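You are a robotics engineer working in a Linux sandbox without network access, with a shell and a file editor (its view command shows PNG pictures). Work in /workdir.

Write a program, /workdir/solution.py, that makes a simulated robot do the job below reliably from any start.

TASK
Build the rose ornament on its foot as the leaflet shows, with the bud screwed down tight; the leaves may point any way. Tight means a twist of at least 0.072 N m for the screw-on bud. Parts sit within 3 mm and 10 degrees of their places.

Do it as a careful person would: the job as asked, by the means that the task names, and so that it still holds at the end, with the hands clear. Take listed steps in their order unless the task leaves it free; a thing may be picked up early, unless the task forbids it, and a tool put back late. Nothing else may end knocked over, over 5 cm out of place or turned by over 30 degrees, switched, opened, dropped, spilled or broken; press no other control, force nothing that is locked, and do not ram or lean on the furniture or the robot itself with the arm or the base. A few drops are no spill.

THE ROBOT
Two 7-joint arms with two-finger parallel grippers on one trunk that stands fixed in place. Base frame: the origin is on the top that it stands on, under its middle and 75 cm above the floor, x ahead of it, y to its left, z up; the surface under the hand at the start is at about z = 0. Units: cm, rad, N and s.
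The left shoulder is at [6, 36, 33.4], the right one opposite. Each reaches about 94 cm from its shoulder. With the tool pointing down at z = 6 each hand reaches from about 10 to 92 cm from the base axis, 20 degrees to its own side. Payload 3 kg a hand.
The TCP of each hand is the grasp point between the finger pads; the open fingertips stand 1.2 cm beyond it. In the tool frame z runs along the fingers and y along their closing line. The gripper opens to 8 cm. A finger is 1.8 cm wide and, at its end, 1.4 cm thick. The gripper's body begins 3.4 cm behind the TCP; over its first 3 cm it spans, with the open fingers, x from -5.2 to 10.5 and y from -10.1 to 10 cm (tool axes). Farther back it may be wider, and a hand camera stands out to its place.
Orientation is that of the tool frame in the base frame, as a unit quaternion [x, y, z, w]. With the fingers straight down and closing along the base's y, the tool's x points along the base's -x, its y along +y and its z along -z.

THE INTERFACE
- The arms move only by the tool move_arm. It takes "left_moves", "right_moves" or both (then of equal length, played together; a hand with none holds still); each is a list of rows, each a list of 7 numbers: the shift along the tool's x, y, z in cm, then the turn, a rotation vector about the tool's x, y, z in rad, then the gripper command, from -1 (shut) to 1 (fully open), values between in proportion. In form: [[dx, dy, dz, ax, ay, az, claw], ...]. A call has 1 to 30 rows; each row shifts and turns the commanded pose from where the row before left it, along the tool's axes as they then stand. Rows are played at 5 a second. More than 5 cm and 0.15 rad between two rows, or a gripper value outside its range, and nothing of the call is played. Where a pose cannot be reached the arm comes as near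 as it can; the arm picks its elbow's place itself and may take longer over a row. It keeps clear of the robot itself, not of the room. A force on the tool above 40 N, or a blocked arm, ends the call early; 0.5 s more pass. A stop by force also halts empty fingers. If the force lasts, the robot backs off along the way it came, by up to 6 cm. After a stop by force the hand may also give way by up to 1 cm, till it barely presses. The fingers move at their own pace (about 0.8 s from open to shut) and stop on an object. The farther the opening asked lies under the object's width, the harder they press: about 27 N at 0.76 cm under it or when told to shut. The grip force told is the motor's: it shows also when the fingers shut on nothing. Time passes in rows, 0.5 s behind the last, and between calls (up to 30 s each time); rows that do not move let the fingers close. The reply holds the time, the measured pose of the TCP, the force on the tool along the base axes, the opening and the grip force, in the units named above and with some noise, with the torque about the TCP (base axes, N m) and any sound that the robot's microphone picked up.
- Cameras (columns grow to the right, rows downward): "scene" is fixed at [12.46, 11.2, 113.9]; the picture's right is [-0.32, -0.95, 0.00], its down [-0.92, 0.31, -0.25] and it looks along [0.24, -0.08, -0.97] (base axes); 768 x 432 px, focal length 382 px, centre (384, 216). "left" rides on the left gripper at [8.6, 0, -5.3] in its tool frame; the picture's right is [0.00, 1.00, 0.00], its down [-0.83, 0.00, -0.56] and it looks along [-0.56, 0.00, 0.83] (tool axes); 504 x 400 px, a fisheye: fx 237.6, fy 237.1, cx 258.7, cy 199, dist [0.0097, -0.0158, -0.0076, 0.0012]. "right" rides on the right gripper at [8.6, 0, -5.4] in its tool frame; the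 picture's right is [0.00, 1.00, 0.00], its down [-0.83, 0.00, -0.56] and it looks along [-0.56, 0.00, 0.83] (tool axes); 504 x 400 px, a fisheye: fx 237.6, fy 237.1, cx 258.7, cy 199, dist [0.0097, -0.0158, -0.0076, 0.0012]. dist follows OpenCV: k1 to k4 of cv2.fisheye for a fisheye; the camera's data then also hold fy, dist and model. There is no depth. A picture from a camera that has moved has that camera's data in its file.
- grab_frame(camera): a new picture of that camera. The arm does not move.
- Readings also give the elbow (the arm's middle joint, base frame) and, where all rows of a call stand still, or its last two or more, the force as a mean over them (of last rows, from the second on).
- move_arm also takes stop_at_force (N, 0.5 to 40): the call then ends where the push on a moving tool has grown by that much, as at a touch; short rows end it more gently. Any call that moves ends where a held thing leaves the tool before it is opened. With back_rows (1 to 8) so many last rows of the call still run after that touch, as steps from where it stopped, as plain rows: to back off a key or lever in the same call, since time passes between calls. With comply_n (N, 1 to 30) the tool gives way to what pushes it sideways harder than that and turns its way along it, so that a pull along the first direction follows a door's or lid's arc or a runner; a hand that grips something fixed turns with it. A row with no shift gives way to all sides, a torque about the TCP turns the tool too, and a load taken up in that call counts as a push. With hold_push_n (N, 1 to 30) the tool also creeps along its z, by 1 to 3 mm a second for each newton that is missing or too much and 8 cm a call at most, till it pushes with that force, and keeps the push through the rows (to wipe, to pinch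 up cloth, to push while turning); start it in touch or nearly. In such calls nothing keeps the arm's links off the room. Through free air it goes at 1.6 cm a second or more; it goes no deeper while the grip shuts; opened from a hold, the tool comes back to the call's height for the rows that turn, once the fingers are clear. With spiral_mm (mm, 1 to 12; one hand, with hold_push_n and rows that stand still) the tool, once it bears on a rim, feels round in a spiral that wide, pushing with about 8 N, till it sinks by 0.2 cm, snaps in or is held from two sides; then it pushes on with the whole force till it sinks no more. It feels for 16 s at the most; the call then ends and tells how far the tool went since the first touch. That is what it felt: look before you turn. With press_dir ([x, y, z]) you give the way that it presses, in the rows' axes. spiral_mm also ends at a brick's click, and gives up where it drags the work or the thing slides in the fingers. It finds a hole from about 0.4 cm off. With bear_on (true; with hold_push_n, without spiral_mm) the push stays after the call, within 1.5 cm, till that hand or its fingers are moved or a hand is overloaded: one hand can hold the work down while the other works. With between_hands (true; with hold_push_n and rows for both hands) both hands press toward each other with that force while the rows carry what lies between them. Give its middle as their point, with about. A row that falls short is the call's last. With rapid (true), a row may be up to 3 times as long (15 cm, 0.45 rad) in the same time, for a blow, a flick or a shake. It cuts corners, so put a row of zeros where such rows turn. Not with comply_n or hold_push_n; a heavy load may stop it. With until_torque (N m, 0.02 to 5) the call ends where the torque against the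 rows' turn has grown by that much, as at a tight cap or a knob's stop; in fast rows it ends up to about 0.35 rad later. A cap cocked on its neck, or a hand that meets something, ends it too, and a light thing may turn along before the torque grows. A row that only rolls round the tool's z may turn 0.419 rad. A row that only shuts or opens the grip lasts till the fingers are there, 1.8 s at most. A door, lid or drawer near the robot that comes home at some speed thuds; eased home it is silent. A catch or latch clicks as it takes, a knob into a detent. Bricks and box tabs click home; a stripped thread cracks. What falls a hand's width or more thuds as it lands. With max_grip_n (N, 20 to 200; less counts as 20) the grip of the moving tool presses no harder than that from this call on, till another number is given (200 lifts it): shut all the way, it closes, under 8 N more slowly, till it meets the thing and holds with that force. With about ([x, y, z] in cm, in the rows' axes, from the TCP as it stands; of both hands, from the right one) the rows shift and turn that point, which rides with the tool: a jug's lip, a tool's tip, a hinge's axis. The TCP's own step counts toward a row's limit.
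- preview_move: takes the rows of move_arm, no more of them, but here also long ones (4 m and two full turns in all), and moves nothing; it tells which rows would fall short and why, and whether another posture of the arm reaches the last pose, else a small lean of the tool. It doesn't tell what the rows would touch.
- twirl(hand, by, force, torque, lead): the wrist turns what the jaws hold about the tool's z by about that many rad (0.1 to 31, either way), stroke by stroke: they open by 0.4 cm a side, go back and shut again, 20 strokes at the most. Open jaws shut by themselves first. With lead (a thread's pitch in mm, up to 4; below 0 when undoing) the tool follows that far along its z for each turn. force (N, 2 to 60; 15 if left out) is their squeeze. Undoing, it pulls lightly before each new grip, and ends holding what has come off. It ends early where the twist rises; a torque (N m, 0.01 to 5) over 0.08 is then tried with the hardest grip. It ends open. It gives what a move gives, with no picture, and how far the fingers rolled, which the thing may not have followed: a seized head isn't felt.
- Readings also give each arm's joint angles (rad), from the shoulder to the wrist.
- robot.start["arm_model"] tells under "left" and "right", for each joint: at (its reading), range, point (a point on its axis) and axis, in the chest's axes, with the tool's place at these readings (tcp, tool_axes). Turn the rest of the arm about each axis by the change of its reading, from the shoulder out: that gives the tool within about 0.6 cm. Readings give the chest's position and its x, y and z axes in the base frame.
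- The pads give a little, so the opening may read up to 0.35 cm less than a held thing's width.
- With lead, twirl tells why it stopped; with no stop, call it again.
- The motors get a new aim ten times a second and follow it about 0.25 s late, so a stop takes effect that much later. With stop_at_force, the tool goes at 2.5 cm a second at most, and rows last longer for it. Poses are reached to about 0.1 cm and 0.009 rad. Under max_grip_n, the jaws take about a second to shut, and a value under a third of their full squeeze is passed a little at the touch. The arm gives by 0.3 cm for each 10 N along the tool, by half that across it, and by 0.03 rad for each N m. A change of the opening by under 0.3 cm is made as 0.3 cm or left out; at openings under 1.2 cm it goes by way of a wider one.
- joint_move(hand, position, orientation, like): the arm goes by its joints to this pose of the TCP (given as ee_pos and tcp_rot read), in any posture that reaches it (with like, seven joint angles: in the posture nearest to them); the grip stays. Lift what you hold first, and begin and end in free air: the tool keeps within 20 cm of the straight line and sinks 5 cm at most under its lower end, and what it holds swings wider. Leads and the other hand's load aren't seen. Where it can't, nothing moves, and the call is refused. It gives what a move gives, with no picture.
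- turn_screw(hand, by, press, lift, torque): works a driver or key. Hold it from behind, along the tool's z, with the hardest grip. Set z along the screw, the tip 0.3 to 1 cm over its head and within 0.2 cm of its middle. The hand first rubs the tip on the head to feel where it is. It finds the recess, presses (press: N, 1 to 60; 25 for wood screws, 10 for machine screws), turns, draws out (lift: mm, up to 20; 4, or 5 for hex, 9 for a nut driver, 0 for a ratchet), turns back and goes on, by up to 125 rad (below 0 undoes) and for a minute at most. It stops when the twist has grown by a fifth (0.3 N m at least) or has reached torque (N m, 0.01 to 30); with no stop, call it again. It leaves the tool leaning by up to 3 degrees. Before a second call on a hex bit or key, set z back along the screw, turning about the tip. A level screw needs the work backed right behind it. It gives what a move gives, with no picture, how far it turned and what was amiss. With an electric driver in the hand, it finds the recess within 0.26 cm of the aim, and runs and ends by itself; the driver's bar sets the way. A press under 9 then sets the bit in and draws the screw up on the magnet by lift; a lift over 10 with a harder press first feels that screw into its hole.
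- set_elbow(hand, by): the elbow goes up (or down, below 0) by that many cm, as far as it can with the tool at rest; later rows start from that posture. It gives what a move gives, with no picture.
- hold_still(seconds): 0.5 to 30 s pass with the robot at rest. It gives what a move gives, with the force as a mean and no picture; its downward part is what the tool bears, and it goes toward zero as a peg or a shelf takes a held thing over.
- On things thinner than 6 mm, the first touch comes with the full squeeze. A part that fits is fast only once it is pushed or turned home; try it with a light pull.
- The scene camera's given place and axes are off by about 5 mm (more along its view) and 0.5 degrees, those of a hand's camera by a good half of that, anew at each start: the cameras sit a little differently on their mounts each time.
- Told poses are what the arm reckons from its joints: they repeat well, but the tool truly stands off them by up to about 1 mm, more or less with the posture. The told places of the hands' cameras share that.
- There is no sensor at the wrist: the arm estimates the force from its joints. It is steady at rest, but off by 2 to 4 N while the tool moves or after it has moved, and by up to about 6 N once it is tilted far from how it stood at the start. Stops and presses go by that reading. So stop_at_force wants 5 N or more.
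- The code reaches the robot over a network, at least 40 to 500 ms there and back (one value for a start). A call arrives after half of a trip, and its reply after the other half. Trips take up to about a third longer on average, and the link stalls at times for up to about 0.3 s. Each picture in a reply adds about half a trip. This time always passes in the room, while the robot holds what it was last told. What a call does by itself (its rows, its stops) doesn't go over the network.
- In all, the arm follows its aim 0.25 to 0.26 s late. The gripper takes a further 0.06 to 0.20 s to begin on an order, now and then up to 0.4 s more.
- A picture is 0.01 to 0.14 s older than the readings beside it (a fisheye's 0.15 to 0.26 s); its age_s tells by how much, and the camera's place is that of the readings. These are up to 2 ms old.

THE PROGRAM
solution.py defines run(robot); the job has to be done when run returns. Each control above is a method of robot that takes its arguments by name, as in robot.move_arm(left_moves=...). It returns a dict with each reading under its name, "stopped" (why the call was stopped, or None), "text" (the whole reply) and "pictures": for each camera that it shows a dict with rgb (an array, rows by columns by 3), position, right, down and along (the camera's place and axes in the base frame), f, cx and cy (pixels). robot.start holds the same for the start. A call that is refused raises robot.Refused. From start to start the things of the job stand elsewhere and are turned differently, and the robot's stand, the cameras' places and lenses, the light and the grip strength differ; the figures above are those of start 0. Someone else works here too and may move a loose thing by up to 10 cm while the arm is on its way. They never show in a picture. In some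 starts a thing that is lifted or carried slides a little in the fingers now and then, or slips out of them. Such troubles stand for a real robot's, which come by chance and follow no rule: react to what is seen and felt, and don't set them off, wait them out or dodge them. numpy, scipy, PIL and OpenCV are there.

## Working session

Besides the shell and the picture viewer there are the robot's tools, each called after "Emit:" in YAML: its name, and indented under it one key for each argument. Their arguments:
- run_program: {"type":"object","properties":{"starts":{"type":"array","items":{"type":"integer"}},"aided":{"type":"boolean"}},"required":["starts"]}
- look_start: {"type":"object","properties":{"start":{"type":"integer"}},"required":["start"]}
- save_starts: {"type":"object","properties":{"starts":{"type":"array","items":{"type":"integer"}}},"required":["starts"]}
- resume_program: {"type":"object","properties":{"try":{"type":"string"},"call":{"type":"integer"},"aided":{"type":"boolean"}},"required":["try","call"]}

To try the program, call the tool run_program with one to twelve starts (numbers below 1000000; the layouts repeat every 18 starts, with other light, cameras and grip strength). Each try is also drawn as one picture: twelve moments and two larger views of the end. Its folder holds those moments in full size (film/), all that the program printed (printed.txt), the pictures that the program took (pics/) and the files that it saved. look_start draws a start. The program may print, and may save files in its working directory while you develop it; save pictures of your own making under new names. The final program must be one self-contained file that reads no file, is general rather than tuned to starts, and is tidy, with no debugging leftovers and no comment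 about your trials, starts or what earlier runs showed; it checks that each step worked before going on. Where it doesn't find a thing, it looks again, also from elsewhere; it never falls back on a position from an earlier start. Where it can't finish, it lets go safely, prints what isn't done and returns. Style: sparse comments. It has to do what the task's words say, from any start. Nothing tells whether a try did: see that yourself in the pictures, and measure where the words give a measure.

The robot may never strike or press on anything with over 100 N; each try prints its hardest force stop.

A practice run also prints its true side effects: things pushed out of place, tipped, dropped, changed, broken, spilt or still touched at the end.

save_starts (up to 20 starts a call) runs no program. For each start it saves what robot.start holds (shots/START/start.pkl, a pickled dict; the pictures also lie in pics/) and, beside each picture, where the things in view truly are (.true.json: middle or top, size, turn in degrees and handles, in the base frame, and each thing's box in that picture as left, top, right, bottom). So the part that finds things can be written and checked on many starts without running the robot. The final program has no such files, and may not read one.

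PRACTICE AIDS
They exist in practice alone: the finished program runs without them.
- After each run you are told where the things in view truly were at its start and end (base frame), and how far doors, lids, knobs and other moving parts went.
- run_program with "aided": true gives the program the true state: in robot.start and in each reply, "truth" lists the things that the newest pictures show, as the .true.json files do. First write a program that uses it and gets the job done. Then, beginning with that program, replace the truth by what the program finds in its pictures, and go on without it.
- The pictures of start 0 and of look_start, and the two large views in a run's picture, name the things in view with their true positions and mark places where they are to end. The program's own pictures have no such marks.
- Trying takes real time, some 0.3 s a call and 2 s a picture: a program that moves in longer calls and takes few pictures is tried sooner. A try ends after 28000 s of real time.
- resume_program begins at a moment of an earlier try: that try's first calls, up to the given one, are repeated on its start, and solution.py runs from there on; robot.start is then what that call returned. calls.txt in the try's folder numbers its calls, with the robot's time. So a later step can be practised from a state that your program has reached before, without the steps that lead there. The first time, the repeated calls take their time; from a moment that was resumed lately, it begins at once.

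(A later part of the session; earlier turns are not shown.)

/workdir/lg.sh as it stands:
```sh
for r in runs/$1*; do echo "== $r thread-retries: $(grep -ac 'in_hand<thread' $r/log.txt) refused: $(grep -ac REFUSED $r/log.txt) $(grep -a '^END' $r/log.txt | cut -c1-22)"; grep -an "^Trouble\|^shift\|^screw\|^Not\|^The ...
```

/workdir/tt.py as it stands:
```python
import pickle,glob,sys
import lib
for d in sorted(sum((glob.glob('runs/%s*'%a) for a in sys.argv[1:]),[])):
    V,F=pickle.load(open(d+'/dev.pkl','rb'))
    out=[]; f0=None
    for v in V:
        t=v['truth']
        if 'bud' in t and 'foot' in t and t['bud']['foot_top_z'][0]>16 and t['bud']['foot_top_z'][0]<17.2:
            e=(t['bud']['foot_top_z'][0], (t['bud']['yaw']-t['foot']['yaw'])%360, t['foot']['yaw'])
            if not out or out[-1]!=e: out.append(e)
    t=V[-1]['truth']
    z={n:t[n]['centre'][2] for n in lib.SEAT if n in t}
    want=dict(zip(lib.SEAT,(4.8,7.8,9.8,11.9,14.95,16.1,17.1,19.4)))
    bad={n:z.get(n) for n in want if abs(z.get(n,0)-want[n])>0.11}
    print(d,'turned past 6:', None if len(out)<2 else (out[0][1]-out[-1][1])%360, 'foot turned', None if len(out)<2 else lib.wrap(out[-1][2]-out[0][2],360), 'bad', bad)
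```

Emit:
run_program:
  starts: [149,150,151,152,153,155,156,157,158,159,160,161]
  aided: true

```text
start 149: the program ran to its end; ended at 1266 s after 558 calls; force stops 0; side effects: none; picture: runs/048_start149/film.png
truly, at the start (base frame, cm): ornament foot middle [25.4, -0.6, 8.7], turned 10.0 degrees; long stem sleeve middle [18.1, 38.9, 2.9], turned -67.0 degrees; leaf collar middle [18.0, -22.2, 1.9], turned 8.0 degrees; short stem sleeve middle [21.4, -33.1, 2.2], turned 31.0 degrees; sepal star middle [35.5, 22.8, 1.7], turned 108.0 degrees; large petal cup middle [32.9, 37.7, 3.2], turned -71.0 degrees; medium petal cup middle [34.9, -33.2, 3.1], turned -147.0 degrees; small petal cup middle [35.1, 11.9, 2.4], turned 101.0 degrees; screw-on bud middle [32.3, -10.4, 1.6], turned 126.0 degrees; glue nozzle middle [48.0, -34.5, 16.9], turned to 120.0 degrees (shut 0.0, open 120.0); glue bottle collar middle [48.0, -34.5, 15.0], turned -128.0 degrees; glue bottle middle [48.0, -34.5, 7.8], turned -128.0 degrees; leaflet middle [66.8, 18.0, 13.3], turned -90.0 degrees; bird house ornament middle [50.9, -60.7, 13.8], turned -144.0 degrees; orange middle [64.7, -52.6, 10.6], turned -41.0 degrees; orange middle [67.4, -59.1, 16.4], turned -90.0 degrees
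truly, at the end (base frame, cm): ornament foot middle [25.5, -0.1, 8.7], turned -2.0 degrees; long stem sleeve middle [25.6, -0.1, 4.8], turned -165.0 degrees; leaf collar middle [25.5, -0.1, 7.8], turned 35.0 degrees; short stem sleeve middle [25.6, -0.1, 9.8], turned -71.0 degrees; sepal star middle [25.8, 0.2, 11.9], turned 141.0 degrees; large petal cup middle [25.7, 0.0, 15.0], turned -75.0 degrees; medium petal cup middle [25.4, 0.0, 16.1], turned -148.0 degrees; small petal cup middle [25.5, -0.2, 17.1], turned 68.0 degrees; screw-on bud middle [25.5, -0.1, 19.4], turned 55.0 degrees
truly, parts that move: glue nozzle turns from 0 (shut) to 120 (open) degrees: 120 at the start, 120 to 120 on the way, 120 at the end; thirty second key slides from 0 (shut) to 2 (open) mm: -0 at the start, -0 to -0 on the way, -0 at the end; sixty second key slides from 0 (shut) to 2 (open) mm: -0 at the start, -0 to -0 on the way, -0 at the end

start 150: the program ran to its end; ended at 1023 s after 452 calls; force stops 0; side effects: none; picture: runs/048_start150/film.png
truly, at the start (base frame, cm): ornament foot middle [22.9, -4.5, 8.7], turned 70.0 degrees; long stem sleeve middle [23.5, 25.3, 2.9], turned 69.0 degrees; leaf collar middle [20.9, -27.9, 1.9], turned 111.0 degrees; short stem sleeve middle [36.0, -16.9, 2.2], turned -137.0 degrees; sepal star middle [18.8, 15.1, 1.7], turned -42.0 degrees; large petal cup middle [22.5, 42.0, 3.2], turned -46.0 degrees; medium petal cup middle [38.7, -36.5, 2.6], turned -21.0 degrees; small petal cup middle [30.0, 13.4, 2.9], turned 70.0 degrees; screw-on bud middle [30.8, -25.7, 2.5], turned 106.0 degrees; bird house ornament middle [50.9, -60.7, 13.8], turned -144.0 degrees; oval sign middle [50.0, -59.5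, 9.1], turned -144.0 degrees; glue nozzle middle [48.0, -34.5, 16.9], turned to 120.0 degrees (shut 0.0, open 120.0); narrow three-petal cone middle [42.9, 1.4, 2.7], its own corners [[40.3, 4.3, 0.2], [41.7, -2.4, 0.2], [45.4, -1.4, 0.2], [46.0, 4.1, 0.1]], 67% lying open; glue bottle collar middle [48.0, -34.5, 15.0], turned -128.0 degrees; wide two-petal cone middle [49.6, -3.6, 1.1], its own corners [[46.6, -2.8, 2.3], [48.6, -6.3, 0.1], [49.7, -7.0, 1.5], [51.4, -2.1, 0.4]], 47% lying open; thirty second key middle [20.7, -55.9, 9.9], slid to -0.0 (shut 0.0, open 0.2)
truly, at the end (base frame, cm): ornament foot middle [22.5, -4.8, 8.7], turned 65.0 degrees; long stem sleeve middle [22.5, -4.8, 4.8], turned 57.0 degrees; leaf collar middle [22.5, -4.8, 7.8], turned 91.0 degrees; large petal cup middle [22.6, -5.0, 15.0], turned -153.0 degrees; medium petal cup middle [22.6, -4.7, 16.1], turned 136.0 degrees; small petal cup middle [22.4, -4.9, 17.1], turned 63.0 degrees; screw-on bud middle [22.5, -4.8, 19.4], turned -60.0 degrees
truly, parts that move: glue nozzle turns from 0 (shut) to 120 (open) degrees: 120 at the start, 120 to 120 on the way, 120 at the end; thirty second key slides from 0 (shut) to 2 (open) mm: -0 at the start, -0 to -0 on the way, -0 at the end; sixty second key slides from 0 (shut) to 2 (open) mm: -0 at the start, -0 to -0 on the way, -0 at the end

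start 151: the program ran to its end; ended at 980 s after 435 calls; force stops 0; side effects: none; picture: runs/048_start151/film.png
truly, at the start (base frame, cm): ornament foot middle [29.2, -0.4, 8.7], turned -89.0 degrees; leaf collar middle [21.9, -13.9, 1.9], turned -51.0 degrees; short stem sleeve middle [39.7, -28.2, 1.1], turned -85.0 degrees; sepal star middle [24.4, 15.3, 1.7], turned 7.0 degrees; large petal cup middle [35.0, 36.9, 3.2], turned -170.0 degrees; medium petal cup middle [24.1, -37.9, 3.1], turned -17.0 degrees; small petal cup middle [21.4, 28.3, 2.9], turned 150.0 degrees; screw-on bud middle [45.9, -11.5, 1.6], turned -167.0 degrees; leaflet middle [66.8, 18.0, 13.3], turned -90.0 degrees; glue nozzle middle [48.0, -34.5, 16.9], turned to 120.0 degrees (shut 0.0, open 120.0); glue bottle collar middle [48.0, -34.5, 15.0], turned -128.0 degrees; bird house ornament middle [50.9, -60.7, 13.8], turned -144.0 degrees; glue bottle middle [48.0, -34.5, 7.8], turned -128.0 degrees; flattened three-petal cone middle [50.9, 18.6, 1.2], its own corners [[50.1, 20.8, 0.1], [47.4, 15.8, 0.0], [56.0, 14.2, 0.5], [50.5, 20.8, 0.3]], 62% lying open; oval sign middle [50.0, -59.5, 9.1], turned -144.0 degrees; orange middle [64.7, -52.6, 10.6], turned -41.0 degrees
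truly, at the end (base frame, cm): ornament foot middle [29.3, 0.0, 8.7], turned -104.0 degrees; long stem sleeve middle [29.3, 0.0, 4.8], turned 93.0 degrees; leaf collar middle [29.2, 0.0, 7.8], turned -76.0 degrees; short stem sleeve middle [29.3, 0.0, 9.8], turned -146.0 degrees; sepal star middle [29.5, -0.3, 11.9], turned 38.0 degrees; large petal cup middle [29.3, -0.2, 15.0], turned -178.0 degrees; medium petal cup middle [29.1, 0.0, 16.1], turned -106.0 degrees; small petal cup middle [29.3, -0.1, 17.1], turned -178.0 degrees; screw-on bud middle [29.3, 0.0, 19.4], turned 79.0 degrees
truly, parts that move: glue nozzle turns from 0 (shut) to 120 (open) degrees: 120 at the start, 120 to 120 on the way, 120 at the end; thirty second key slides from 0 (shut) to 2 (open) mm: -0 at the start, -0 to -0 on the way, -0 at the end; sixty second key slides from 0 (shut) to 2 (open) mm: -0 at the start, -0 to -0 on the way, -0 at the end

start 152: the program ran to its end; ended at 1105 s after 441 calls; force stops 0; side effects: none; picture: runs/048_start152/film.png
truly, at the start (base frame, cm): ornament foot middle [30.4, -2.3, 8.7], turned 43.0 degrees; long stem sleeve middle [22.9, 38.0, 2.9], turned 131.0 degrees; leaf collar middle [26.2, -15.4, 1.9], turned 18.0 degrees; short stem sleeve middle [20.0, -25.7, 2.2], turned 38.0 degrees; sepal star middle [20.7, 20.7, 1.7], turned -99.0 degrees; large petal cup middle [34.4, 39.3, 3.2], turned -159.0 degrees; medium petal cup middle [34.8, -36.9, 3.1], turned -138.0 degrees; small petal cup middle [32.6, 14.9, 2.5], turned -2.0 degrees; screw-on bud middle [33.4, -25.1, 2.5], turned -64.0 degrees; glue nozzle middle [48.0, -34.5, 16.9], turned to 120.0 degrees (shut 0.0, open 120.0); glue bottle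 collar middle [48.0, -34.5, 15.0], turned -128.0 degrees; bird house ornament middle [50.9, -60.7, 13.8], turned -144.0 degrees; glue bottle middle [48.0, -34.5, 7.8], turned -128.0 degrees; orange middle [64.7, -52.6, 10.6], turned -41.0 degrees; oval sign middle [50.0, -59.5, 9.1], turned -144.0 degrees; orange middle [67.4, -59.1, 16.4], turned -90.0 degrees
truly, at the end (base frame, cm): ornament foot middle [30.1, -2.8, 8.7], turned 29.0 degrees; long stem sleeve middle [30.1, -2.8, 4.8], turned -150.0 degrees; leaf collar middle [30.1, -2.8, 7.8], turned -66.0 degrees; large petal cup middle [30.2, -2.6, 15.0], turned -45.0 degrees; medium petal cup middle [30.0, -2.7, 16.1], turned -117.0 degrees; small petal cup middle [30.1, -2.7, 17.1], turned -45.0 degrees; screw-on bud middle [30.1, -2.8, 19.4], turned -164.0 degrees
truly, parts that move: glue nozzle turns from 0 (shut) to 120 (open) degrees: 120 at the start, 120 to 120 on the way, 120 at the end; thirty second key slides from 0 (shut) to 2 (open) mm: -0 at the start, -0 to -0 on the way, -0 at the end; sixty second key slides from 0 (shut) to 2 (open) mm: -0 at the start, -0 to -0 on the way, -0 at the end

start 153: the program ran to its end; ended at 1295 s after 551 calls; force stops 0; side effects: none; picture: runs/048_start153/film.png
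truly, at the start (base frame, cm): ornament foot middle [28.2, 2.9, 8.7], turned -162.0 degrees; long stem sleeve middle [19.8, 23.0, 2.9], turned -85.0 degrees; leaf collar middle [22.1, -13.5, 1.9], turned 90.0 degrees; short stem sleeve middle [35.7, -25.5, 2.2], turned -32.0 degrees; sepal star middle [22.0, 16.3, 1.7], turned -75.0 degrees; large petal cup middle [30.2, 37.6, 3.2], turned -68.0 degrees; medium petal cup middle [33.8, -38.7, 3.1], turned -81.0 degrees; small petal cup middle [30.5, 24.6, 2.9], turned 2.0 degrees; screw-on bud middle [23.5, -27.6, 2.5], turned 15.0 degrees; glue nozzle middle [48.0, -34.5, 16.9], turned to 120.0 degrees (shut 0.0, open 120.0); glue bottle collar middle [48.0, -34.5, 15.0], turned -128.0 degrees; leaflet middle [66.4, 17.1, 13.3], turned -90.0 degrees; narrow two-petal cone middle [57.2, -6.8, 0.7], its own corners [[54.7, -7.4, 1.5], [54.6, -7.5, 0.9], [57.1, -9.5, 1.1], [58.5, -5.5, 0.4]], 100% lying open; glue bottle middle [48.0, -34.5, 7.8], turned -128.0 degrees; wide two-petal cone middle [49.6, -3.6, 1.1], its own corners [[46.6, -2.8, 2.3], [48.6, -6.3, 0.1], [49.7, -7.0, 1.5], [51.4, -2.1, 0.4]], 47% lying open; one-petal cone middle [54.1, -10.0, 0.6], its own corners [[52.4, -8.9, 1.3], [52.3, -11.1, 1.1], [55.7, -10.3, 0.2], [55.7, -9.9, 0.2]], 84% lying open
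truly, at the end (base frame, cm): ornament foot middle [28.2, 3.2, 8.7], turned -169.0 degrees; long stem sleeve middle [28.2, 3.2, 4.8], turned -109.0 degrees; leaf collar middle [28.2, 3.2, 7.8], turned 53.0 degrees; short stem sleeve middle [28.1, 3.2, 9.8], turned -63.0 degrees; sepal star middle [28.0, 2.9, 11.9], turned -26.0 degrees; large petal cup middle [28.4, 3.2, 15.0], turned -98.0 degrees; medium petal cup middle [28.1, 3.3, 16.1], turned -171.0 degrees; small petal cup middle [28.1, 3.2, 17.1], turned 45.0 degrees; screw-on bud middle [28.2, 3.2, 19.4], turned 15.0 degrees
truly, parts that move: glue nozzle turns from 0 (shut) to 120 (open) degrees: 120 at the start, 120 to 120 on the way, 120 at the end; thirty second key slides from 0 (shut) to 2 (open) mm: -0 at the start, -0 to -0 on the way, -0 at the end; sixty second key slides from 0 (shut) to 2 (open) mm: -0 at the start, -0 to -0 on the way, -0 at the end

start 155: the program ran to its end; ended at 1110 s after 496 calls; force stops 0; side effects: none; picture: runs/048_start155/film.png
truly, at the start (base frame, cm): ornament foot middle [26.9, -3.4, 8.7], turned -119.0 degrees; long stem sleeve middle [28.6, 14.6, 2.9], turned 149.0 degrees; leaf collar middle [23.2, -18.5, 1.9], turned 166.0 degrees; short stem sleeve middle [18.9, -28.5, 2.2], turned -137.0 degrees; sepal star middle [21.0, 13.0, 1.6], turned -175.0 degrees; large petal cup middle [34.7, 31.3, 3.2], turned 119.0 degrees; medium petal cup middle [38.3, -28.0, 2.7], turned 176.0 degrees; small petal cup middle [34.9, 11.5, 2.4], turned 75.0 degrees; screw-on bud middle [39.5, -17.6, 1.5], turned -14.0 degrees; glue nozzle middle [48.0, -34.5, 16.9], turned to 120.0 degrees (shut 0.0, open 120.0); glue bottle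 collar middle [48.0, -34.5, 15.0], turned -128.0 degrees; leaflet middle [66.8, 18.0, 13.3], turned -90.0 degrees; glue bottle middle [48.0, -34.5, 7.8], turned -128.0 degrees; flattened three-petal cone middle [50.9, 18.6, 1.2], its own corners [[50.1, 20.7, 0.1], [47.4, 15.8, 0.0], [56.0, 14.2, 0.5], [50.5, 20.8, 0.3]], 62% lying open; wide three-petal cone middle [43.2, 9.6, 1.8], its own corners [[39.7, 13.0, 1.6], [40.5, 5.7, 0.9], [42.3, 5.7, 3.0], [45.8, 10.2, 0.3]], 49% lying open; wide two-petal cone middle [49.6, -3.6, 1.1], its own corners [[46.6, -2.8, 2.3], [48.6, -6.3, 0.1], [49.7, -7.0, 1.5], [51.4, -2.1, 0.4]], 47% lying open
truly, at the end (base frame, cm): ornament foot middle [26.9, -3.1, 8.7], turned -127.0 degrees; long stem sleeve middle [26.9, -3.1, 4.8], turned 157.0 degrees; leaf collar middle [27.0, -3.1, 7.8], turned 124.0 degrees; short stem sleeve middle [27.0, -3.2, 9.8], turned -150.0 degrees; sepal star middle [27.1, -2.8, 11.9], turned 159.0 degrees; large petal cup middle [26.9, -3.0, 15.0], turned 18.0 degrees; medium petal cup middle [26.9, -3.3, 16.1], turned -55.0 degrees; small petal cup middle [26.9, -3.1, 17.1], turned 17.0 degrees; screw-on bud middle [26.9, -3.1, 19.4], turned 108.0 degrees
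truly, parts that move: glue nozzle turns from 0 (shut) to 120 (open) degrees: 120 at the start, 120 to 120 on the way, 120 at the end; thirty second key slides from 0 (shut) to 2 (open) mm: -0 at the start, -0 to -0 on the way, -0 at the end; sixty second key slides from 0 (shut) to 2 (open) mm: -0 at the start, -0 to -0 on the way, -0 at the end

start 156: the program ran to its end; ended at 1726 s after 1023 calls; force stops 0; side effects: none; picture: runs/048_start156/film.png
truly, at the start (base frame, cm): ornament foot middle [25.2, -0.5, 8.7], turned 142.0 degrees; long stem sleeve middle [33.3, 27.1, 2.9], turned -162.0 degrees; leaf collar middle [18.2, -16.3, 1.9], turned -36.0 degrees; short stem sleeve middle [28.1, -14.6, 2.2], turned 24.0 degrees; sepal star middle [18.0, 17.8, 1.7], turned -146.0 degrees; large petal cup middle [37.3, 38.6, 2.7], turned 37.0 degrees; medium petal cup middle [31.9, -35.6, 3.1], turned -177.0 degrees; small petal cup middle [28.4, 19.2, 2.9], turned -172.0 degrees; screw-on bud middle [22.0, -37.5, 2.5], turned 50.0 degrees; glue nozzle middle [48.0, -34.5, 16.9], turned to 120.0 degrees (shut 0.0, open 120.0); glue bottle collar middle [48.0, -34.5, 15.0], turned -128.0 degrees; narrow two-petal cone middle [57.2, -6.8, 0.7], its own corners [[54.7, -7.4, 1.5], [54.6, -7.5, 0.9], [57.1, -9.5, 1.1], [58.5, -5.5, 0.4]], 100% lying open; wide two-petal cone middle [49.6, -3.6, 1.1], its own corners [[46.6, -2.8, 2.3], [48.6, -6.3, 0.1], [49.7, -7.0, 1.5], [51.4, -2.1, 0.4]], 47% lying open; one-petal cone middle [54.1, -10.0, 0.6], its own corners [[52.4, -8.9, 1.3], [52.3, -11.1, 1.1], [55.7, -10.3, 0.2], [55.7, -9.9, 0.2]], 84% lying open; glue bottle middle [48.0, -34.5, 7.8], turned -128.0 degrees; thirty second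 key middle [20.7, -55.9, 9.9], slid to -0.0 (shut 0.0, open 0.2)
truly, at the end (base frame, cm): ornament foot middle [25.2, -0.5, 8.7], turned 142.0 degrees; long stem sleeve middle [25.2, -0.5, 4.8], turned -172.0 degrees; leaf collar middle [25.2, -0.5, 7.8], turned -42.0 degrees; short stem sleeve middle [25.2, -0.5, 9.9], turned -3.0 degrees; sepal star middle [25.3, -0.1, 15.9], turned 142.0 degrees; large petal cup middle [37.3, 38.6, 2.7], turned 37.0 degrees; medium petal cup middle [31.9, -35.6, 3.1], turned -177.0 degrees; small petal cup middle [28.4, 19.2, 2.9], turned -172.0 degrees; screw-on bud middle [23.2, -38.3, 2.5], turned -33.0 degrees; narrow three-petal cone middle [42.9, 1.4, 2.7], its own corners [[40.3, 4.3, 0.2], [41.7, -2.4, 0.2], [45.4, -1.4, 0.2], [46.0, 4.1, 0.1]], 67% lying open; wide three-petal cone middle [43.2, 9.7, 1.8], its own corners [[39.7, 13.0, 1.6], [40.5, 5.7, 0.9], [42.3, 5.7, 3.0], [45.8, 10.3, 0.3]], 49% lying open; wide two-petal cone middle [49.6, -3.6, 1.1], its own corners [[46.6, -2.8, 2.3], [48.6, -6.3, 0.1], [49.7, -7.0, 1.5], [51.4, -2.1, 0.4]], 47% lying open; parts board middle [26.2, -28.5, 0.5], turned -90.0 degrees; one-petal cone middle [54.1, -10.0, 0.6], its own corners [[52.4, -8.9, 1.3], [52.3, -11.1, 1.1], [55.7, -10.3, 0.2], [55.7, -9.9, 0.2]], 84% lying open; paper bud middle [52.0, -16.9, 0.4], its own corners [[50.4, -15.8, 0.5], [50.2, -17.2, 0.5], [53.5, -17.5, 0.2], [53.6, -17.1, 0.2]], 100% lying open; parts board middle [24.1, 30.9, 0.5], turned -93.0 degrees
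truly, parts that move: glue nozzle turns from 0 (shut) to 120 (open) degrees: 120 at the start, 120 to 120 on the way, 120 at the end; thirty second key slides from 0 (shut) to 2 (open) mm: -0 at the start, -0 to -0 on the way, -0 at the end; sixty second key slides from 0 (shut) to 2 (open) mm: -0 at the start, -0 to -0 on the way, -0 at the end

start 157: the program ran to its end; ended at 1312 s after 640 calls; force stops 0; side effects: none; picture: runs/048_start157/film.png
truly, at the start (base frame, cm): ornament foot middle [29.5, 2.2, 8.7], turned -112.0 degrees; long stem sleeve middle [34.1, 29.1, 2.9], turned -64.0 degrees; leaf collar middle [20.9, -26.7, 1.9], turned 0.0 degrees; short stem sleeve middle [22.6, -42.9, 2.2], turned -35.0 degrees; sepal star middle [22.7, 19.4, 1.7], turned -84.0 degrees; large petal cup middle [32.7, 39.1, 3.2], turned 72.0 degrees; medium petal cup middle [25.2, -14.4, 3.1], turned -79.0 degrees; small petal cup middle [35.7, 18.9, 2.9], turned -68.0 degrees; screw-on bud middle [44.3, -15.1, 1.6], turned -169.0 degrees; glue nozzle middle [48.0, -34.5, 16.9], turned to 120.0 degrees (shut 0.0, open 120.0); glue bottle collar middle [48.0, -34.5, 15.0], turned -128.0 degrees; leaflet middle [66.8, 18.0, 13.3], turned -90.0 degrees; glue bottle middle [48.0, -34.5, 7.8], turned -128.0 degrees; flattened three-petal cone middle [50.9, 18.6, 1.2], its own corners [[50.1, 20.8, 0.1], [47.4, 15.8, 0.0], [56.0, 14.2, 0.5], [50.5, 20.8, 0.3]], 62% lying open; orange middle [64.7, -52.6, 10.6], turned -41.0 degrees; wide three-petal cone middle [43.2, 9.7, 1.8], its own corners [[39.7, 13.0, 1.6], [40.5, 5.7, 0.9], [42.3, 5.7, 3.0], [45.8, 10.3, 0.3]], 49% lying open
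truly, at the end (base frame, cm): ornament foot middle [29.8, 2.5, 8.7], turned -117.0 degrees; long stem sleeve middle [29.7, 2.5, 4.8], turned 158.0 degrees; leaf collar middle [29.8, 2.4, 7.8], turned -28.0 degrees; short stem sleeve middle [29.8, 2.5, 9.8], turned -24.0 degrees; sepal star middle [29.8, 2.9, 11.9], turned 169.0 degrees; large petal cup middle [29.7, 2.7, 15.0], turned 25.0 degrees; medium petal cup middle [29.6, 2.5, 16.1], turned -120.0 degrees; small petal cup middle [29.8, 2.4, 17.1], turned 169.0 degrees; screw-on bud middle [29.8, 2.5, 19.4], turned -46.0 degrees
truly, parts that move: glue nozzle turns from 0 (shut) to 120 (open) degrees: 120 at the start, 120 to 120 on the way, 120 at the end; thirty second key slides from 0 (shut) to 2 (open) mm: -0 at the start, -0 to -0 on the way, -0 at the end; sixty second key slides from 0 (shut) to 2 (open) mm: -0 at the start, -0 to -0 on the way, -0 at the end

start 158: the program ran to its end; ended at 1154 s after 544 calls; force stops 0; side effects: none; picture: runs/048_start158/film.png
truly, at the start (base frame, cm): ornament foot middle [26.7, -1.2, 8.7], turned 122.0 degrees; long stem sleeve middle [21.0, 26.1, 2.9], turned -91.0 degrees; leaf collar middle [21.7, -16.3, 1.9], turned -142.0 degrees; short stem sleeve middle [30.8, -13.8, 2.2], turned 153.0 degrees; sepal star middle [22.5, 19.2, 1.7], turned -81.0 degrees; large petal cup middle [22.4, 36.3, 3.2], turned -92.0 degrees; medium petal cup middle [25.7, -32.9, 3.1], turned -160.0 degrees; small petal cup middle [37.2, 19.5, 2.9], turned -128.0 degrees; screw-on bud middle [35.7, -30.9, 2.5], turned 122.0 degrees; glue nozzle middle [48.0, -34.5, 16.9], turned to 120.0 degrees (shut 0.0, open 120.0); glue bottle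 collar middle [48.0, -34.5, 15.0], turned -128.0 degrees; glue bottle middle [48.0, -34.5, 7.8], turned -128.0 degrees; wide two-petal cone middle [49.6, -3.6, 1.1], its own corners [[46.6, -2.8, 2.3], [48.6, -6.3, 0.1], [49.7, -7.0, 1.5], [51.4, -2.1, 0.4]], 47% lying open; narrow three-petal cone middle [42.9, 1.4, 2.7], its own corners [[40.3, 4.3, 0.2], [41.7, -2.4, 0.2], [45.4, -1.4, 0.2], [46.0, 4.1, 0.1]], 67% lying open; narrow two-petal cone middle [57.2, -6.9, 0.7], its own corners [[54.7, -7.4, 1.5], [54.6, -7.5, 0.9], [57.1, -9.5, 1.1], [58.5, -5.5, 0.4]], 100% lying open; one-petal cone middle [54.0, -10.1, 0.6], its own corners [[52.4, -8.9, 1.3], [52.3, -11.1, 1.1], [55.7, -10.3, 0.2], [55.7, -9.9, 0.2]], 84% lying open
truly, at the end (base frame, cm): ornament foot middle [26.9, -1.2, 8.7], turned 107.0 degrees; long stem sleeve middle [26.9, -1.2, 4.8], turned -97.0 degrees; leaf collar middle [26.9, -1.2, 7.8], turned 119.0 degrees; short stem sleeve middle [26.9, -1.2, 9.8], turned 131.0 degrees; sepal star middle [26.6, -1.4, 11.9], turned -38.0 degrees; large petal cup middle [27.1, -1.2, 15.0], turned -111.0 degrees; medium petal cup middle [27.0, -1.1, 16.1], turned 105.0 degrees; small petal cup middle [26.9, -1.2, 17.1], turned 104.0 degrees; screw-on bud middle [26.9, -1.2, 19.4], turned -31.0 degrees
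truly, parts that move: glue nozzle turns from 0 (shut) to 120 (open) degrees: 120 at the start, 120 to 120 on the way, 120 at the end; thirty second key slides from 0 (shut) to 2 (open) mm: -0 at the start, -0 to -0 on the way, -0 at the end; sixty second key slides from 0 (shut) to 2 (open) mm: -0 at the start, -0 to -0 on the way, -0 at the end

start 159: the program ran to its end; ended at 1616 s after 686 calls; force stops 0; side effects: none; picture: runs/048_start159/film.png
truly, at the start (base frame, cm): ornament foot middle [28.4, -4.8, 8.7], turned -104.0 degrees; long stem sleeve middle [37.1, 24.0, 2.9], turned 139.0 degrees; leaf collar middle [19.6, -22.8, 1.9], turned -86.0 degrees; short stem sleeve middle [23.8, -40.6, 2.2], turned 17.0 degrees; sepal star middle [21.4, 23.3, 1.7], turned 173.0 degrees; large petal cup middle [25.1, 38.0, 3.2], turned -133.0 degrees; medium petal cup middle [30.5, -29.9, 3.1], turned -16.0 degrees; small petal cup middle [34.9, 16.0, 2.9], turned 62.0 degrees; screw-on bud middle [37.7, -37.9, 1.8], turned 67.0 degrees; glue nozzle middle [48.0, -34.5, 16.9], turned to 120.0 degrees (shut 0.0, open 120.0); narrow two-petal cone middle [57.2, -6.8, 0.7], its own corners [[54.7, -7.4, 1.5], [54.6, -7.5, 0.9], [57.1, -9.5, 1.1], [58.5, -5.5, 0.4]], 100% lying open; wide two-petal cone middle [49.6, -3.6, 1.1], its own corners [[46.6, -2.8, 2.3], [48.6, -6.3, 0.1], [49.7, -7.0, 1.5], [51.4, -2.1, 0.4]], 47% lying open; glue bottle collar middle [48.0, -34.5, 15.0], turned -128.0 degrees; one-petal cone middle [54.1, -10.0, 0.6], its own corners [[52.4, -8.9, 1.3], [52.3, -11.1, 1.1], [55.7, -10.3, 0.2], [55.7, -9.9, 0.2]], 84% lying open; bird house ornament middle [50.9, -60.7, 13.8], turned -144.0 degrees; leaflet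 middle [66.8, 18.0, 13.3], turned -90.0 degrees
truly, at the end (base frame, cm): ornament foot middle [28.6, -4.4, 8.7], turned -111.0 degrees; long stem sleeve middle [28.6, -4.5, 4.8], turned 114.0 degrees; leaf collar middle [28.6, -4.5, 7.8], turned -144.0 degrees; short stem sleeve middle [28.6, -4.5, 9.8], turned -167.0 degrees; sepal star middle [28.6, -4.1, 11.9], turned 174.0 degrees; large petal cup middle [28.7, -4.3, 15.0], turned -40.0 degrees; medium petal cup middle [28.5, -4.4, 16.1], turned -113.0 degrees; small petal cup middle [28.5, -4.4, 17.1], turned 31.0 degrees; screw-on bud middle [28.6, -4.4, 19.4], turned 4.0 degrees
truly, parts that move: glue nozzle turns from 0 (shut) to 120 (open) degrees: 120 at the start, 120 to 120 on the way, 120 at the end; thirty second key slides from 0 (shut) to 2 (open) mm: -0 at the start, -0 to -0 on the way, -0 at the end; sixty second key slides from 0 (shut) to 2 (open) mm: -0 at the start, -0 to -0 on the way, -0 at the end; glue gun trigger slides from 0 (shut) to 12 (open) mm: -0 at the start, -0 to -0 on the way, -0 at the end

start 160: the program ran to its end; ended at 1668 s after 725 calls; force stops 0; side effects: none; picture: runs/048_start160/film.png
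truly, at the start (base frame, cm): ornament foot middle [21.4, -1.8, 8.7], turned -160.0 degrees; long stem sleeve middle [19.7, 22.1, 2.9], turned -93.0 degrees; leaf collar middle [29.7, -19.4, 1.9], turned 5.0 degrees; short stem sleeve middle [28.8, -28.9, 2.2], turned -55.0 degrees; large petal cup middle [38.5, 31.7, 2.8], turned 142.0 degrees; medium petal cup middle [34.8, -37.8, 3.1], turned 122.0 degrees; small petal cup middle [31.4, 18.1, 2.9], turned -108.0 degrees; screw-on bud middle [31.0, -2.0, 1.6], turned 73.0 degrees; glue nozzle middle [48.0, -34.5, 16.9], turned to 120.0 degrees (shut 0.0, open 120.0); glue bottle collar middle [48.0, -34.5, 15.0], turned -128.0 degrees; wide two-petal cone middle [49.6, -3.6, 1.1], its own corners [[46.6, -2.8, 2.3], [48.6, -6.3, 0.1], [49.7, -7.0, 1.5], [51.4, -2.1, 0.4]], 47% lying open; glue bottle middle [48.0, -34.5, 7.8], turned -128.0 degrees; narrow two-petal cone middle [57.2, -6.8, 0.7], its own corners [[54.7, -7.4, 1.5], [54.6, -7.5, 0.9], [57.1, -9.5, 1.1], [58.5, -5.5, 0.4]], 100% lying open; narrow three-petal cone middle [42.9, 1.4, 2.7], its own corners [[40.3, 4.3, 0.2], [41.7, -2.4, 0.2], [45.4, -1.4, 0.2], [46.0, 4.1, 0.1]], 67% lying open; one-petal cone middle [54.1, -10.0, 0.6], its own corners [[52.4, -8.9, 1.3], [52.3, -11.1, 1.1], [55.7, -10.3, 0.2], [55.7, -9.9, 0.2]], 84% lying open; wide three-petal cone middle [43.2, 9.7, 1.8], its own corners [[39.7, 13.0, 1.6], [40.5, 5.7, 0.9], [42.3, 5.7, 3.0], [45.8, 10.3, 0.3]], 49% lying open
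truly, at the end (base frame, cm): ornament foot middle [21.5, -2.0, 8.7], turned -172.0 degrees; long stem sleeve middle [21.6, -2.0, 4.8], turned -118.0 degrees; leaf collar middle [21.5, -2.0, 7.8], turned -48.0 degrees; short stem sleeve middle [21.5, -2.0, 9.8], turned -81.0 degrees; sepal star middle [21.4, -2.3, 11.9], turned -29.0 degrees; large petal cup middle [21.6, -2.2, 15.0], turned -173.0 degrees; medium petal cup middle [21.5, -2.2, 16.1], turned -29.0 degrees; small petal cup middle [21.6, -2.0, 17.1], turned -102.0 degrees; screw-on bud middle [21.5, -2.0, 19.4], turned -157.0 degrees
truly, parts that move: glue nozzle turns from 0 (shut) to 120 (open) degrees: 120 at the start, 120 to 120 on the way, 120 at the end; thirty second key slides from 0 (shut) to 2 (open) mm: -0 at the start, -0 to -0 on the way, -0 at the end; sixty second key slides from 0 (shut) to 2 (open) mm: -0 at the start, -0 to -0 on the way, -0 at the end

start 161: the program ran to its end; ended at 2253 s after 1141 calls; force stops 0; side effects: none; picture: runs/048_start161/film.png
truly, at the start (base frame, cm): ornament foot middle [30.0, -2.6, 8.7], turned -144.0 degrees; long stem sleeve middle [18.7, 39.2, 2.9], turned 140.0 degrees; leaf collar middle [22.2, -22.3, 1.9], turned -95.0 degrees; short stem sleeve middle [32.4, -11.5, 1.1], turned 4.0 degrees; sepal star middle [18.1, 15.1, 1.7], turned -26.0 degrees; large petal cup middle [38.8, 37.5, 2.7], turned -88.0 degrees; medium petal cup middle [34.1, -36.5, 3.1], turned -65.0 degrees; small petal cup middle [30.2, 16.8, 2.9], turned 174.0 degrees; screw-on bud middle [23.9, -37.3, 2.5], turned 179.0 degrees; glue nozzle middle [48.0, -34.5, 16.9], turned to 120.0 degrees (shut 0.0, open 120.0);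 glue bottle collar middle [48.0, -34.5, 15.0], turned -128.0 degrees; bird house ornament middle [50.9, -60.7, 13.8], turned -144.0 degrees; oval sign middle [50.0, -59.5, 9.1], turned -144.0 degrees; thirty second key middle [20.7, -55.9, 9.9], slid to -0.0 (shut 0.0, open 0.2); sixty second key middle [20.7, -58.9, 9.9], slid to -0.0 (shut 0.0, open 0.2); nail lamp middle [24.9, -56.4, 5.0], turned -90.0 degrees
truly, at the end (base frame, cm): ornament foot middle [30.0, -2.6, 8.7], turned -144.0 degrees; long stem sleeve middle [30.0, -2.6, 4.8], turned -161.0 degrees; leaf collar middle [30.0, -2.6, 7.8], turned -161.0 degrees; short stem sleeve middle [29.9, -2.7, 9.8], turned -56.0 degrees; sepal star middle [29.8, -2.3, 11.9], turned -144.0 degrees; large petal cup middle [29.9, -2.8, 14.9], turned 147.0 degrees; medium petal cup middle [29.9, -2.7, 16.1], turned -72.0 degrees; small petal cup middle [30.5, -2.9, 17.4], turned -73.0 degrees; screw-on bud middle [31.8, -4.3, 19.4], turned -112.0 degrees; narrow three-petal cone middle [42.9, 1.4, 2.7], its own corners [[40.3, 4.3, 0.2], [41.7, -2.4, 0.2], [45.4, -1.4, 0.2], [46.0, 4.1, 0.1]], 67% lying open; wide three-petal cone middle [43.2, 9.7, 1.8], its own corners [[39.7, 13.0, 1.6], [40.5, 5.7, 0.9], [42.3, 5.7, 3.0], [45.8, 10.3, 0.3]], 49% lying open; wide two-petal cone middle [49.6, -3.6, 1.1], its own corners [[46.6, -2.8, 2.3], [48.6, -6.3, 0.1], [49.7, -7.0, 1.5], [51.4, -2.1, 0.4]], 47% lying open; one-petal cone middle [54.1, -10.0, 0.6], its own corners [[52.4, -8.9, 1.3], [52.3, -11.1, 1.1], [55.7, -10.3, 0.2], [55.7, -9.9, 0.2]], 84% lying open; flattened three-petal cone middle [50.9, 18.6, 1.2], its own corners [[50.1, 20.8, 0.1], [47.4, 15.8, 0.0], [56.0, 14.2, 0.5], [50.5, 20.8, 0.3]], 62%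 lying open; narrow two-petal cone middle [57.2, -6.8, 0.7], its own corners [[54.7, -7.4, 1.5], [54.6, -7.5, 0.9], [57.1, -9.5, 1.1], [58.5, -5.5, 0.4]], 100% lying open; paper bud middle [52.0, -16.9, 0.4], its own corners [[50.4, -15.8, 0.5], [50.2, -17.2, 0.5], [53.5, -17.5, 0.2], [53.6, -17.1, 0.2]], 100% lying open
truly, parts that move: glue nozzle turns from 0 (shut) to 120 (open) degrees: 120 at the start, 120 to 120 on the way, 120 at the end; thirty second key slides from 0 (shut) to 2 (open) mm: -0 at the start, -0 to -0 on the way, -0 at the end; sixty second key slides from 0 (shut) to 2 (open) mm: -0 at the start, -0 to -0 on the way, -0 at the end
```

```bash
cd /workdir; export OMP_NUM_THREADS=1; ./lg.sh 048 | cut -c1-220; python3 tt.py 048; wc -l src/*.py
```

```text
== runs/048_start149 thread-retries: 0 refused: 0 END t=1266 cpu 159 {'f
8:shift ['bud']  t=0 call 51 cpu 20
141:shift ['bud']  t=0 call 390 cpu 80
159:screw []  t=0 call 453 cpu 125
201:The rose is built and its bud is tight.
== runs/048_start150 thread-retries: 0 refused: 0 END t=1023 cpu 98 {'fo
359:screw []  t=0 call 324 cpu 55
494:The rose is built and its bud is tight.
== runs/048_start151 thread-retries: 0 refused: 0 END t=980 cpu 82 {'foo
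109:screw []  t=0 call 343 cpu 52
146:The rose is built and its bud is tight.
== runs/048_start152 thread-retries: 0 refused: 0 END t=1105 cpu 90 {'fo
115:screw []  t=0 call 333 cpu 55
158:The rose is built and its bud is tight.
== runs/048_start153 thread-retries: 0 refused: 0 END t=1295 cpu 184 {'f
72:Trouble: the medium cup has been moved
220:shift ['bud']  t=0 call 408 cpu 116
240:screw []  t=0 call 472 cpu 158
273:The rose is built and its bud is tight.
== runs/048_start155 thread-retries: 0 refused: 0 END t=1110 cpu 134 {'f
14:  call 70 move_arm play<jaws<let_go<put_on [26.73 -3.34 14.44] w3.78  ['heard: thud']
137:shift ['bud']  t=0 call 346 cpu 71
161:screw []  t=0 call 416 cpu 107
194:The rose is built and its bud is tight.
== runs/048_start156 thread-retries: 0 refused: 0 END t=0 cpu 278 {'foot
67:Trouble: the sepal star is not in its place
103:Trouble: the sepal star is not to be seen
138:Trouble: the sepal star is not to be seen
174:Trouble: the sepal star is not to be seen
211:Trouble: the sepal star is not to be seen
247:Trouble: the sepal star is not to be seen
283:Trouble: the sepal star is not to be seen
319:Trouble: the sepal star is not to be seen
331:    if len(DEV['states']) > MAXT + 1: raise RuntimeError('too many troubles')
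333:RuntimeError: too many troubles
== runs/048_start157 thread-retries: 0 refused: 0 END t=1312 cpu 176 {'f
11:  call 68 joint_move swing<reach<travel<put_on [36.15 21.68 18.77] w0.0 stopped (left hand): the held thing left the tool; the commanded 
12:Trouble: the left arm was stopped: stopped (left hand): the held thing left the tool; the commanded pose is now the measured one
131:Trouble: the left hand did not get there: stopped in row 4 (left hand): the held thing left the tool; the commanded pose is now the meas
252:shift ['bud']  t=0 call 506 cpu 122
271:screw []  t=0 call 569 cpu 153
301:The rose is built and its bud is tight.
== runs/048_start158 thread-retries: 0 refused: 0 END t=1154 cpu 167 {'f
74:Trouble: the medium cup has been moved
196:shift ['bud']  t=0 call 400 cpu 95
216:screw []  t=0 call 466 cpu 141
248:The rose is built and its bud is tight.
== runs/048_start159 thread-retries: 0 refused: 0 END t=1616 cpu 280 {'f
13:  call 72 move_arm play<jaws<let_go<put_on [28.46 -4.87 14.31] w3.75  ['heard: thud']
37:Trouble: the short sleeve is not where it was seen
50:shift ['short sleeve']  t=0 call 177 cpu 45
55:Trouble: the short sleeve has been moved
69:Trouble: the short sleeve is not where it was seen
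198:shift ['bud']  t=0 call 532 cpu 208
218:screw []  t=0 call 601 cpu 251
253:The rose is built and its bud is tight.
== runs/048_start160 thread-retries: 0 refused: 0 END t=1668 cpu 231 {'f
7:shift ['bud']  t=0 call 53 cpu 21
14:Trouble: the left hand did not get there: stopped in row 5 (left hand): the held thing left the tool; the commanded pose is now the measu
23:shift ['bud']  t=0 call 118 cpu 54
89:Trouble: the left hand did not get there: stopped in row 4 (left hand): the held thing left the tool; the commanded pose is now the measu
199:shift ['bud']  t=0 call 502 cpu 141
211:Trouble: the right hand did not get there: stopped in row 5 (right hand): the held thing left the tool; the commanded pose is now the me
282:screw []  t=0 call 641 cpu 201
316:The rose is built and its bud is tight.
== runs/048_start161 thread-retries: 0 refused: 0 END t=0 cpu 494 {'foot
88:Trouble: the small cup is not where it was seen
170:Trouble: the bud is not in its place
339:Trouble: the bud is not to be seen
520:Trouble: the bud is not to be seen
701:Trouble: the bud is not to be seen
864:Trouble: the bud is not to be seen
1039:Trouble: the bud is not to be seen
1214:Trouble: the bud is not to be seen
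1226:    if len(DEV['states']) > MAXT + 1: raise RuntimeError('too many troubles')
1228:RuntimeError: too many troubles
runs/048_start149 turned past 6: 46.0 foot turned -12.0 bad {}
runs/048_start150 turned past 6: 36.0 foot turned -5.0 bad {}
runs/048_start151 turned past 6: 43.0 foot turned -15.0 bad {}
runs/048_start152 turned past 6: 44.0 foot turned -13.0 bad {}
runs/048_start153 turned past 6: 35.0 foot turned -7.0 bad {}
runs/048_start155 turned past 6: 32.0 foot turned -7.0 bad {}
runs/048_start156 turned past 6: None foot turned None bad {'sepal star': 15.9, 'large cup': 2.7, 'medium cup': 3.1, 'small cup': 2.9, 'bud': 2.5}
runs/048_start157 turned past 6: 23.0 foot turned -5.0 bad {}
runs/048_start158 turned past 6: 26.0 foot turned -14.0 bad {}
runs/048_start159 turned past 6: 39.0 foot turned -7.0 bad {}
runs/048_start160 turned past 6: 43.0 foot turned -11.0 bad {}
runs/048_start161 turned past 6: None foot turned None bad {'small cup': 17.4}
   107 src/a_geo.py
   105 src/b_kin.py
   130 src/c_cam.py
   222 src/d_rig.py
   157 src/e_shape.py
   200 src/f_fit.py
    32 src/g_parts.py
   128 src/h_survey.py
   144 src/i_grasp.py
   245 src/j_table.py
   565 src/k_job.py
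  2035 total
```

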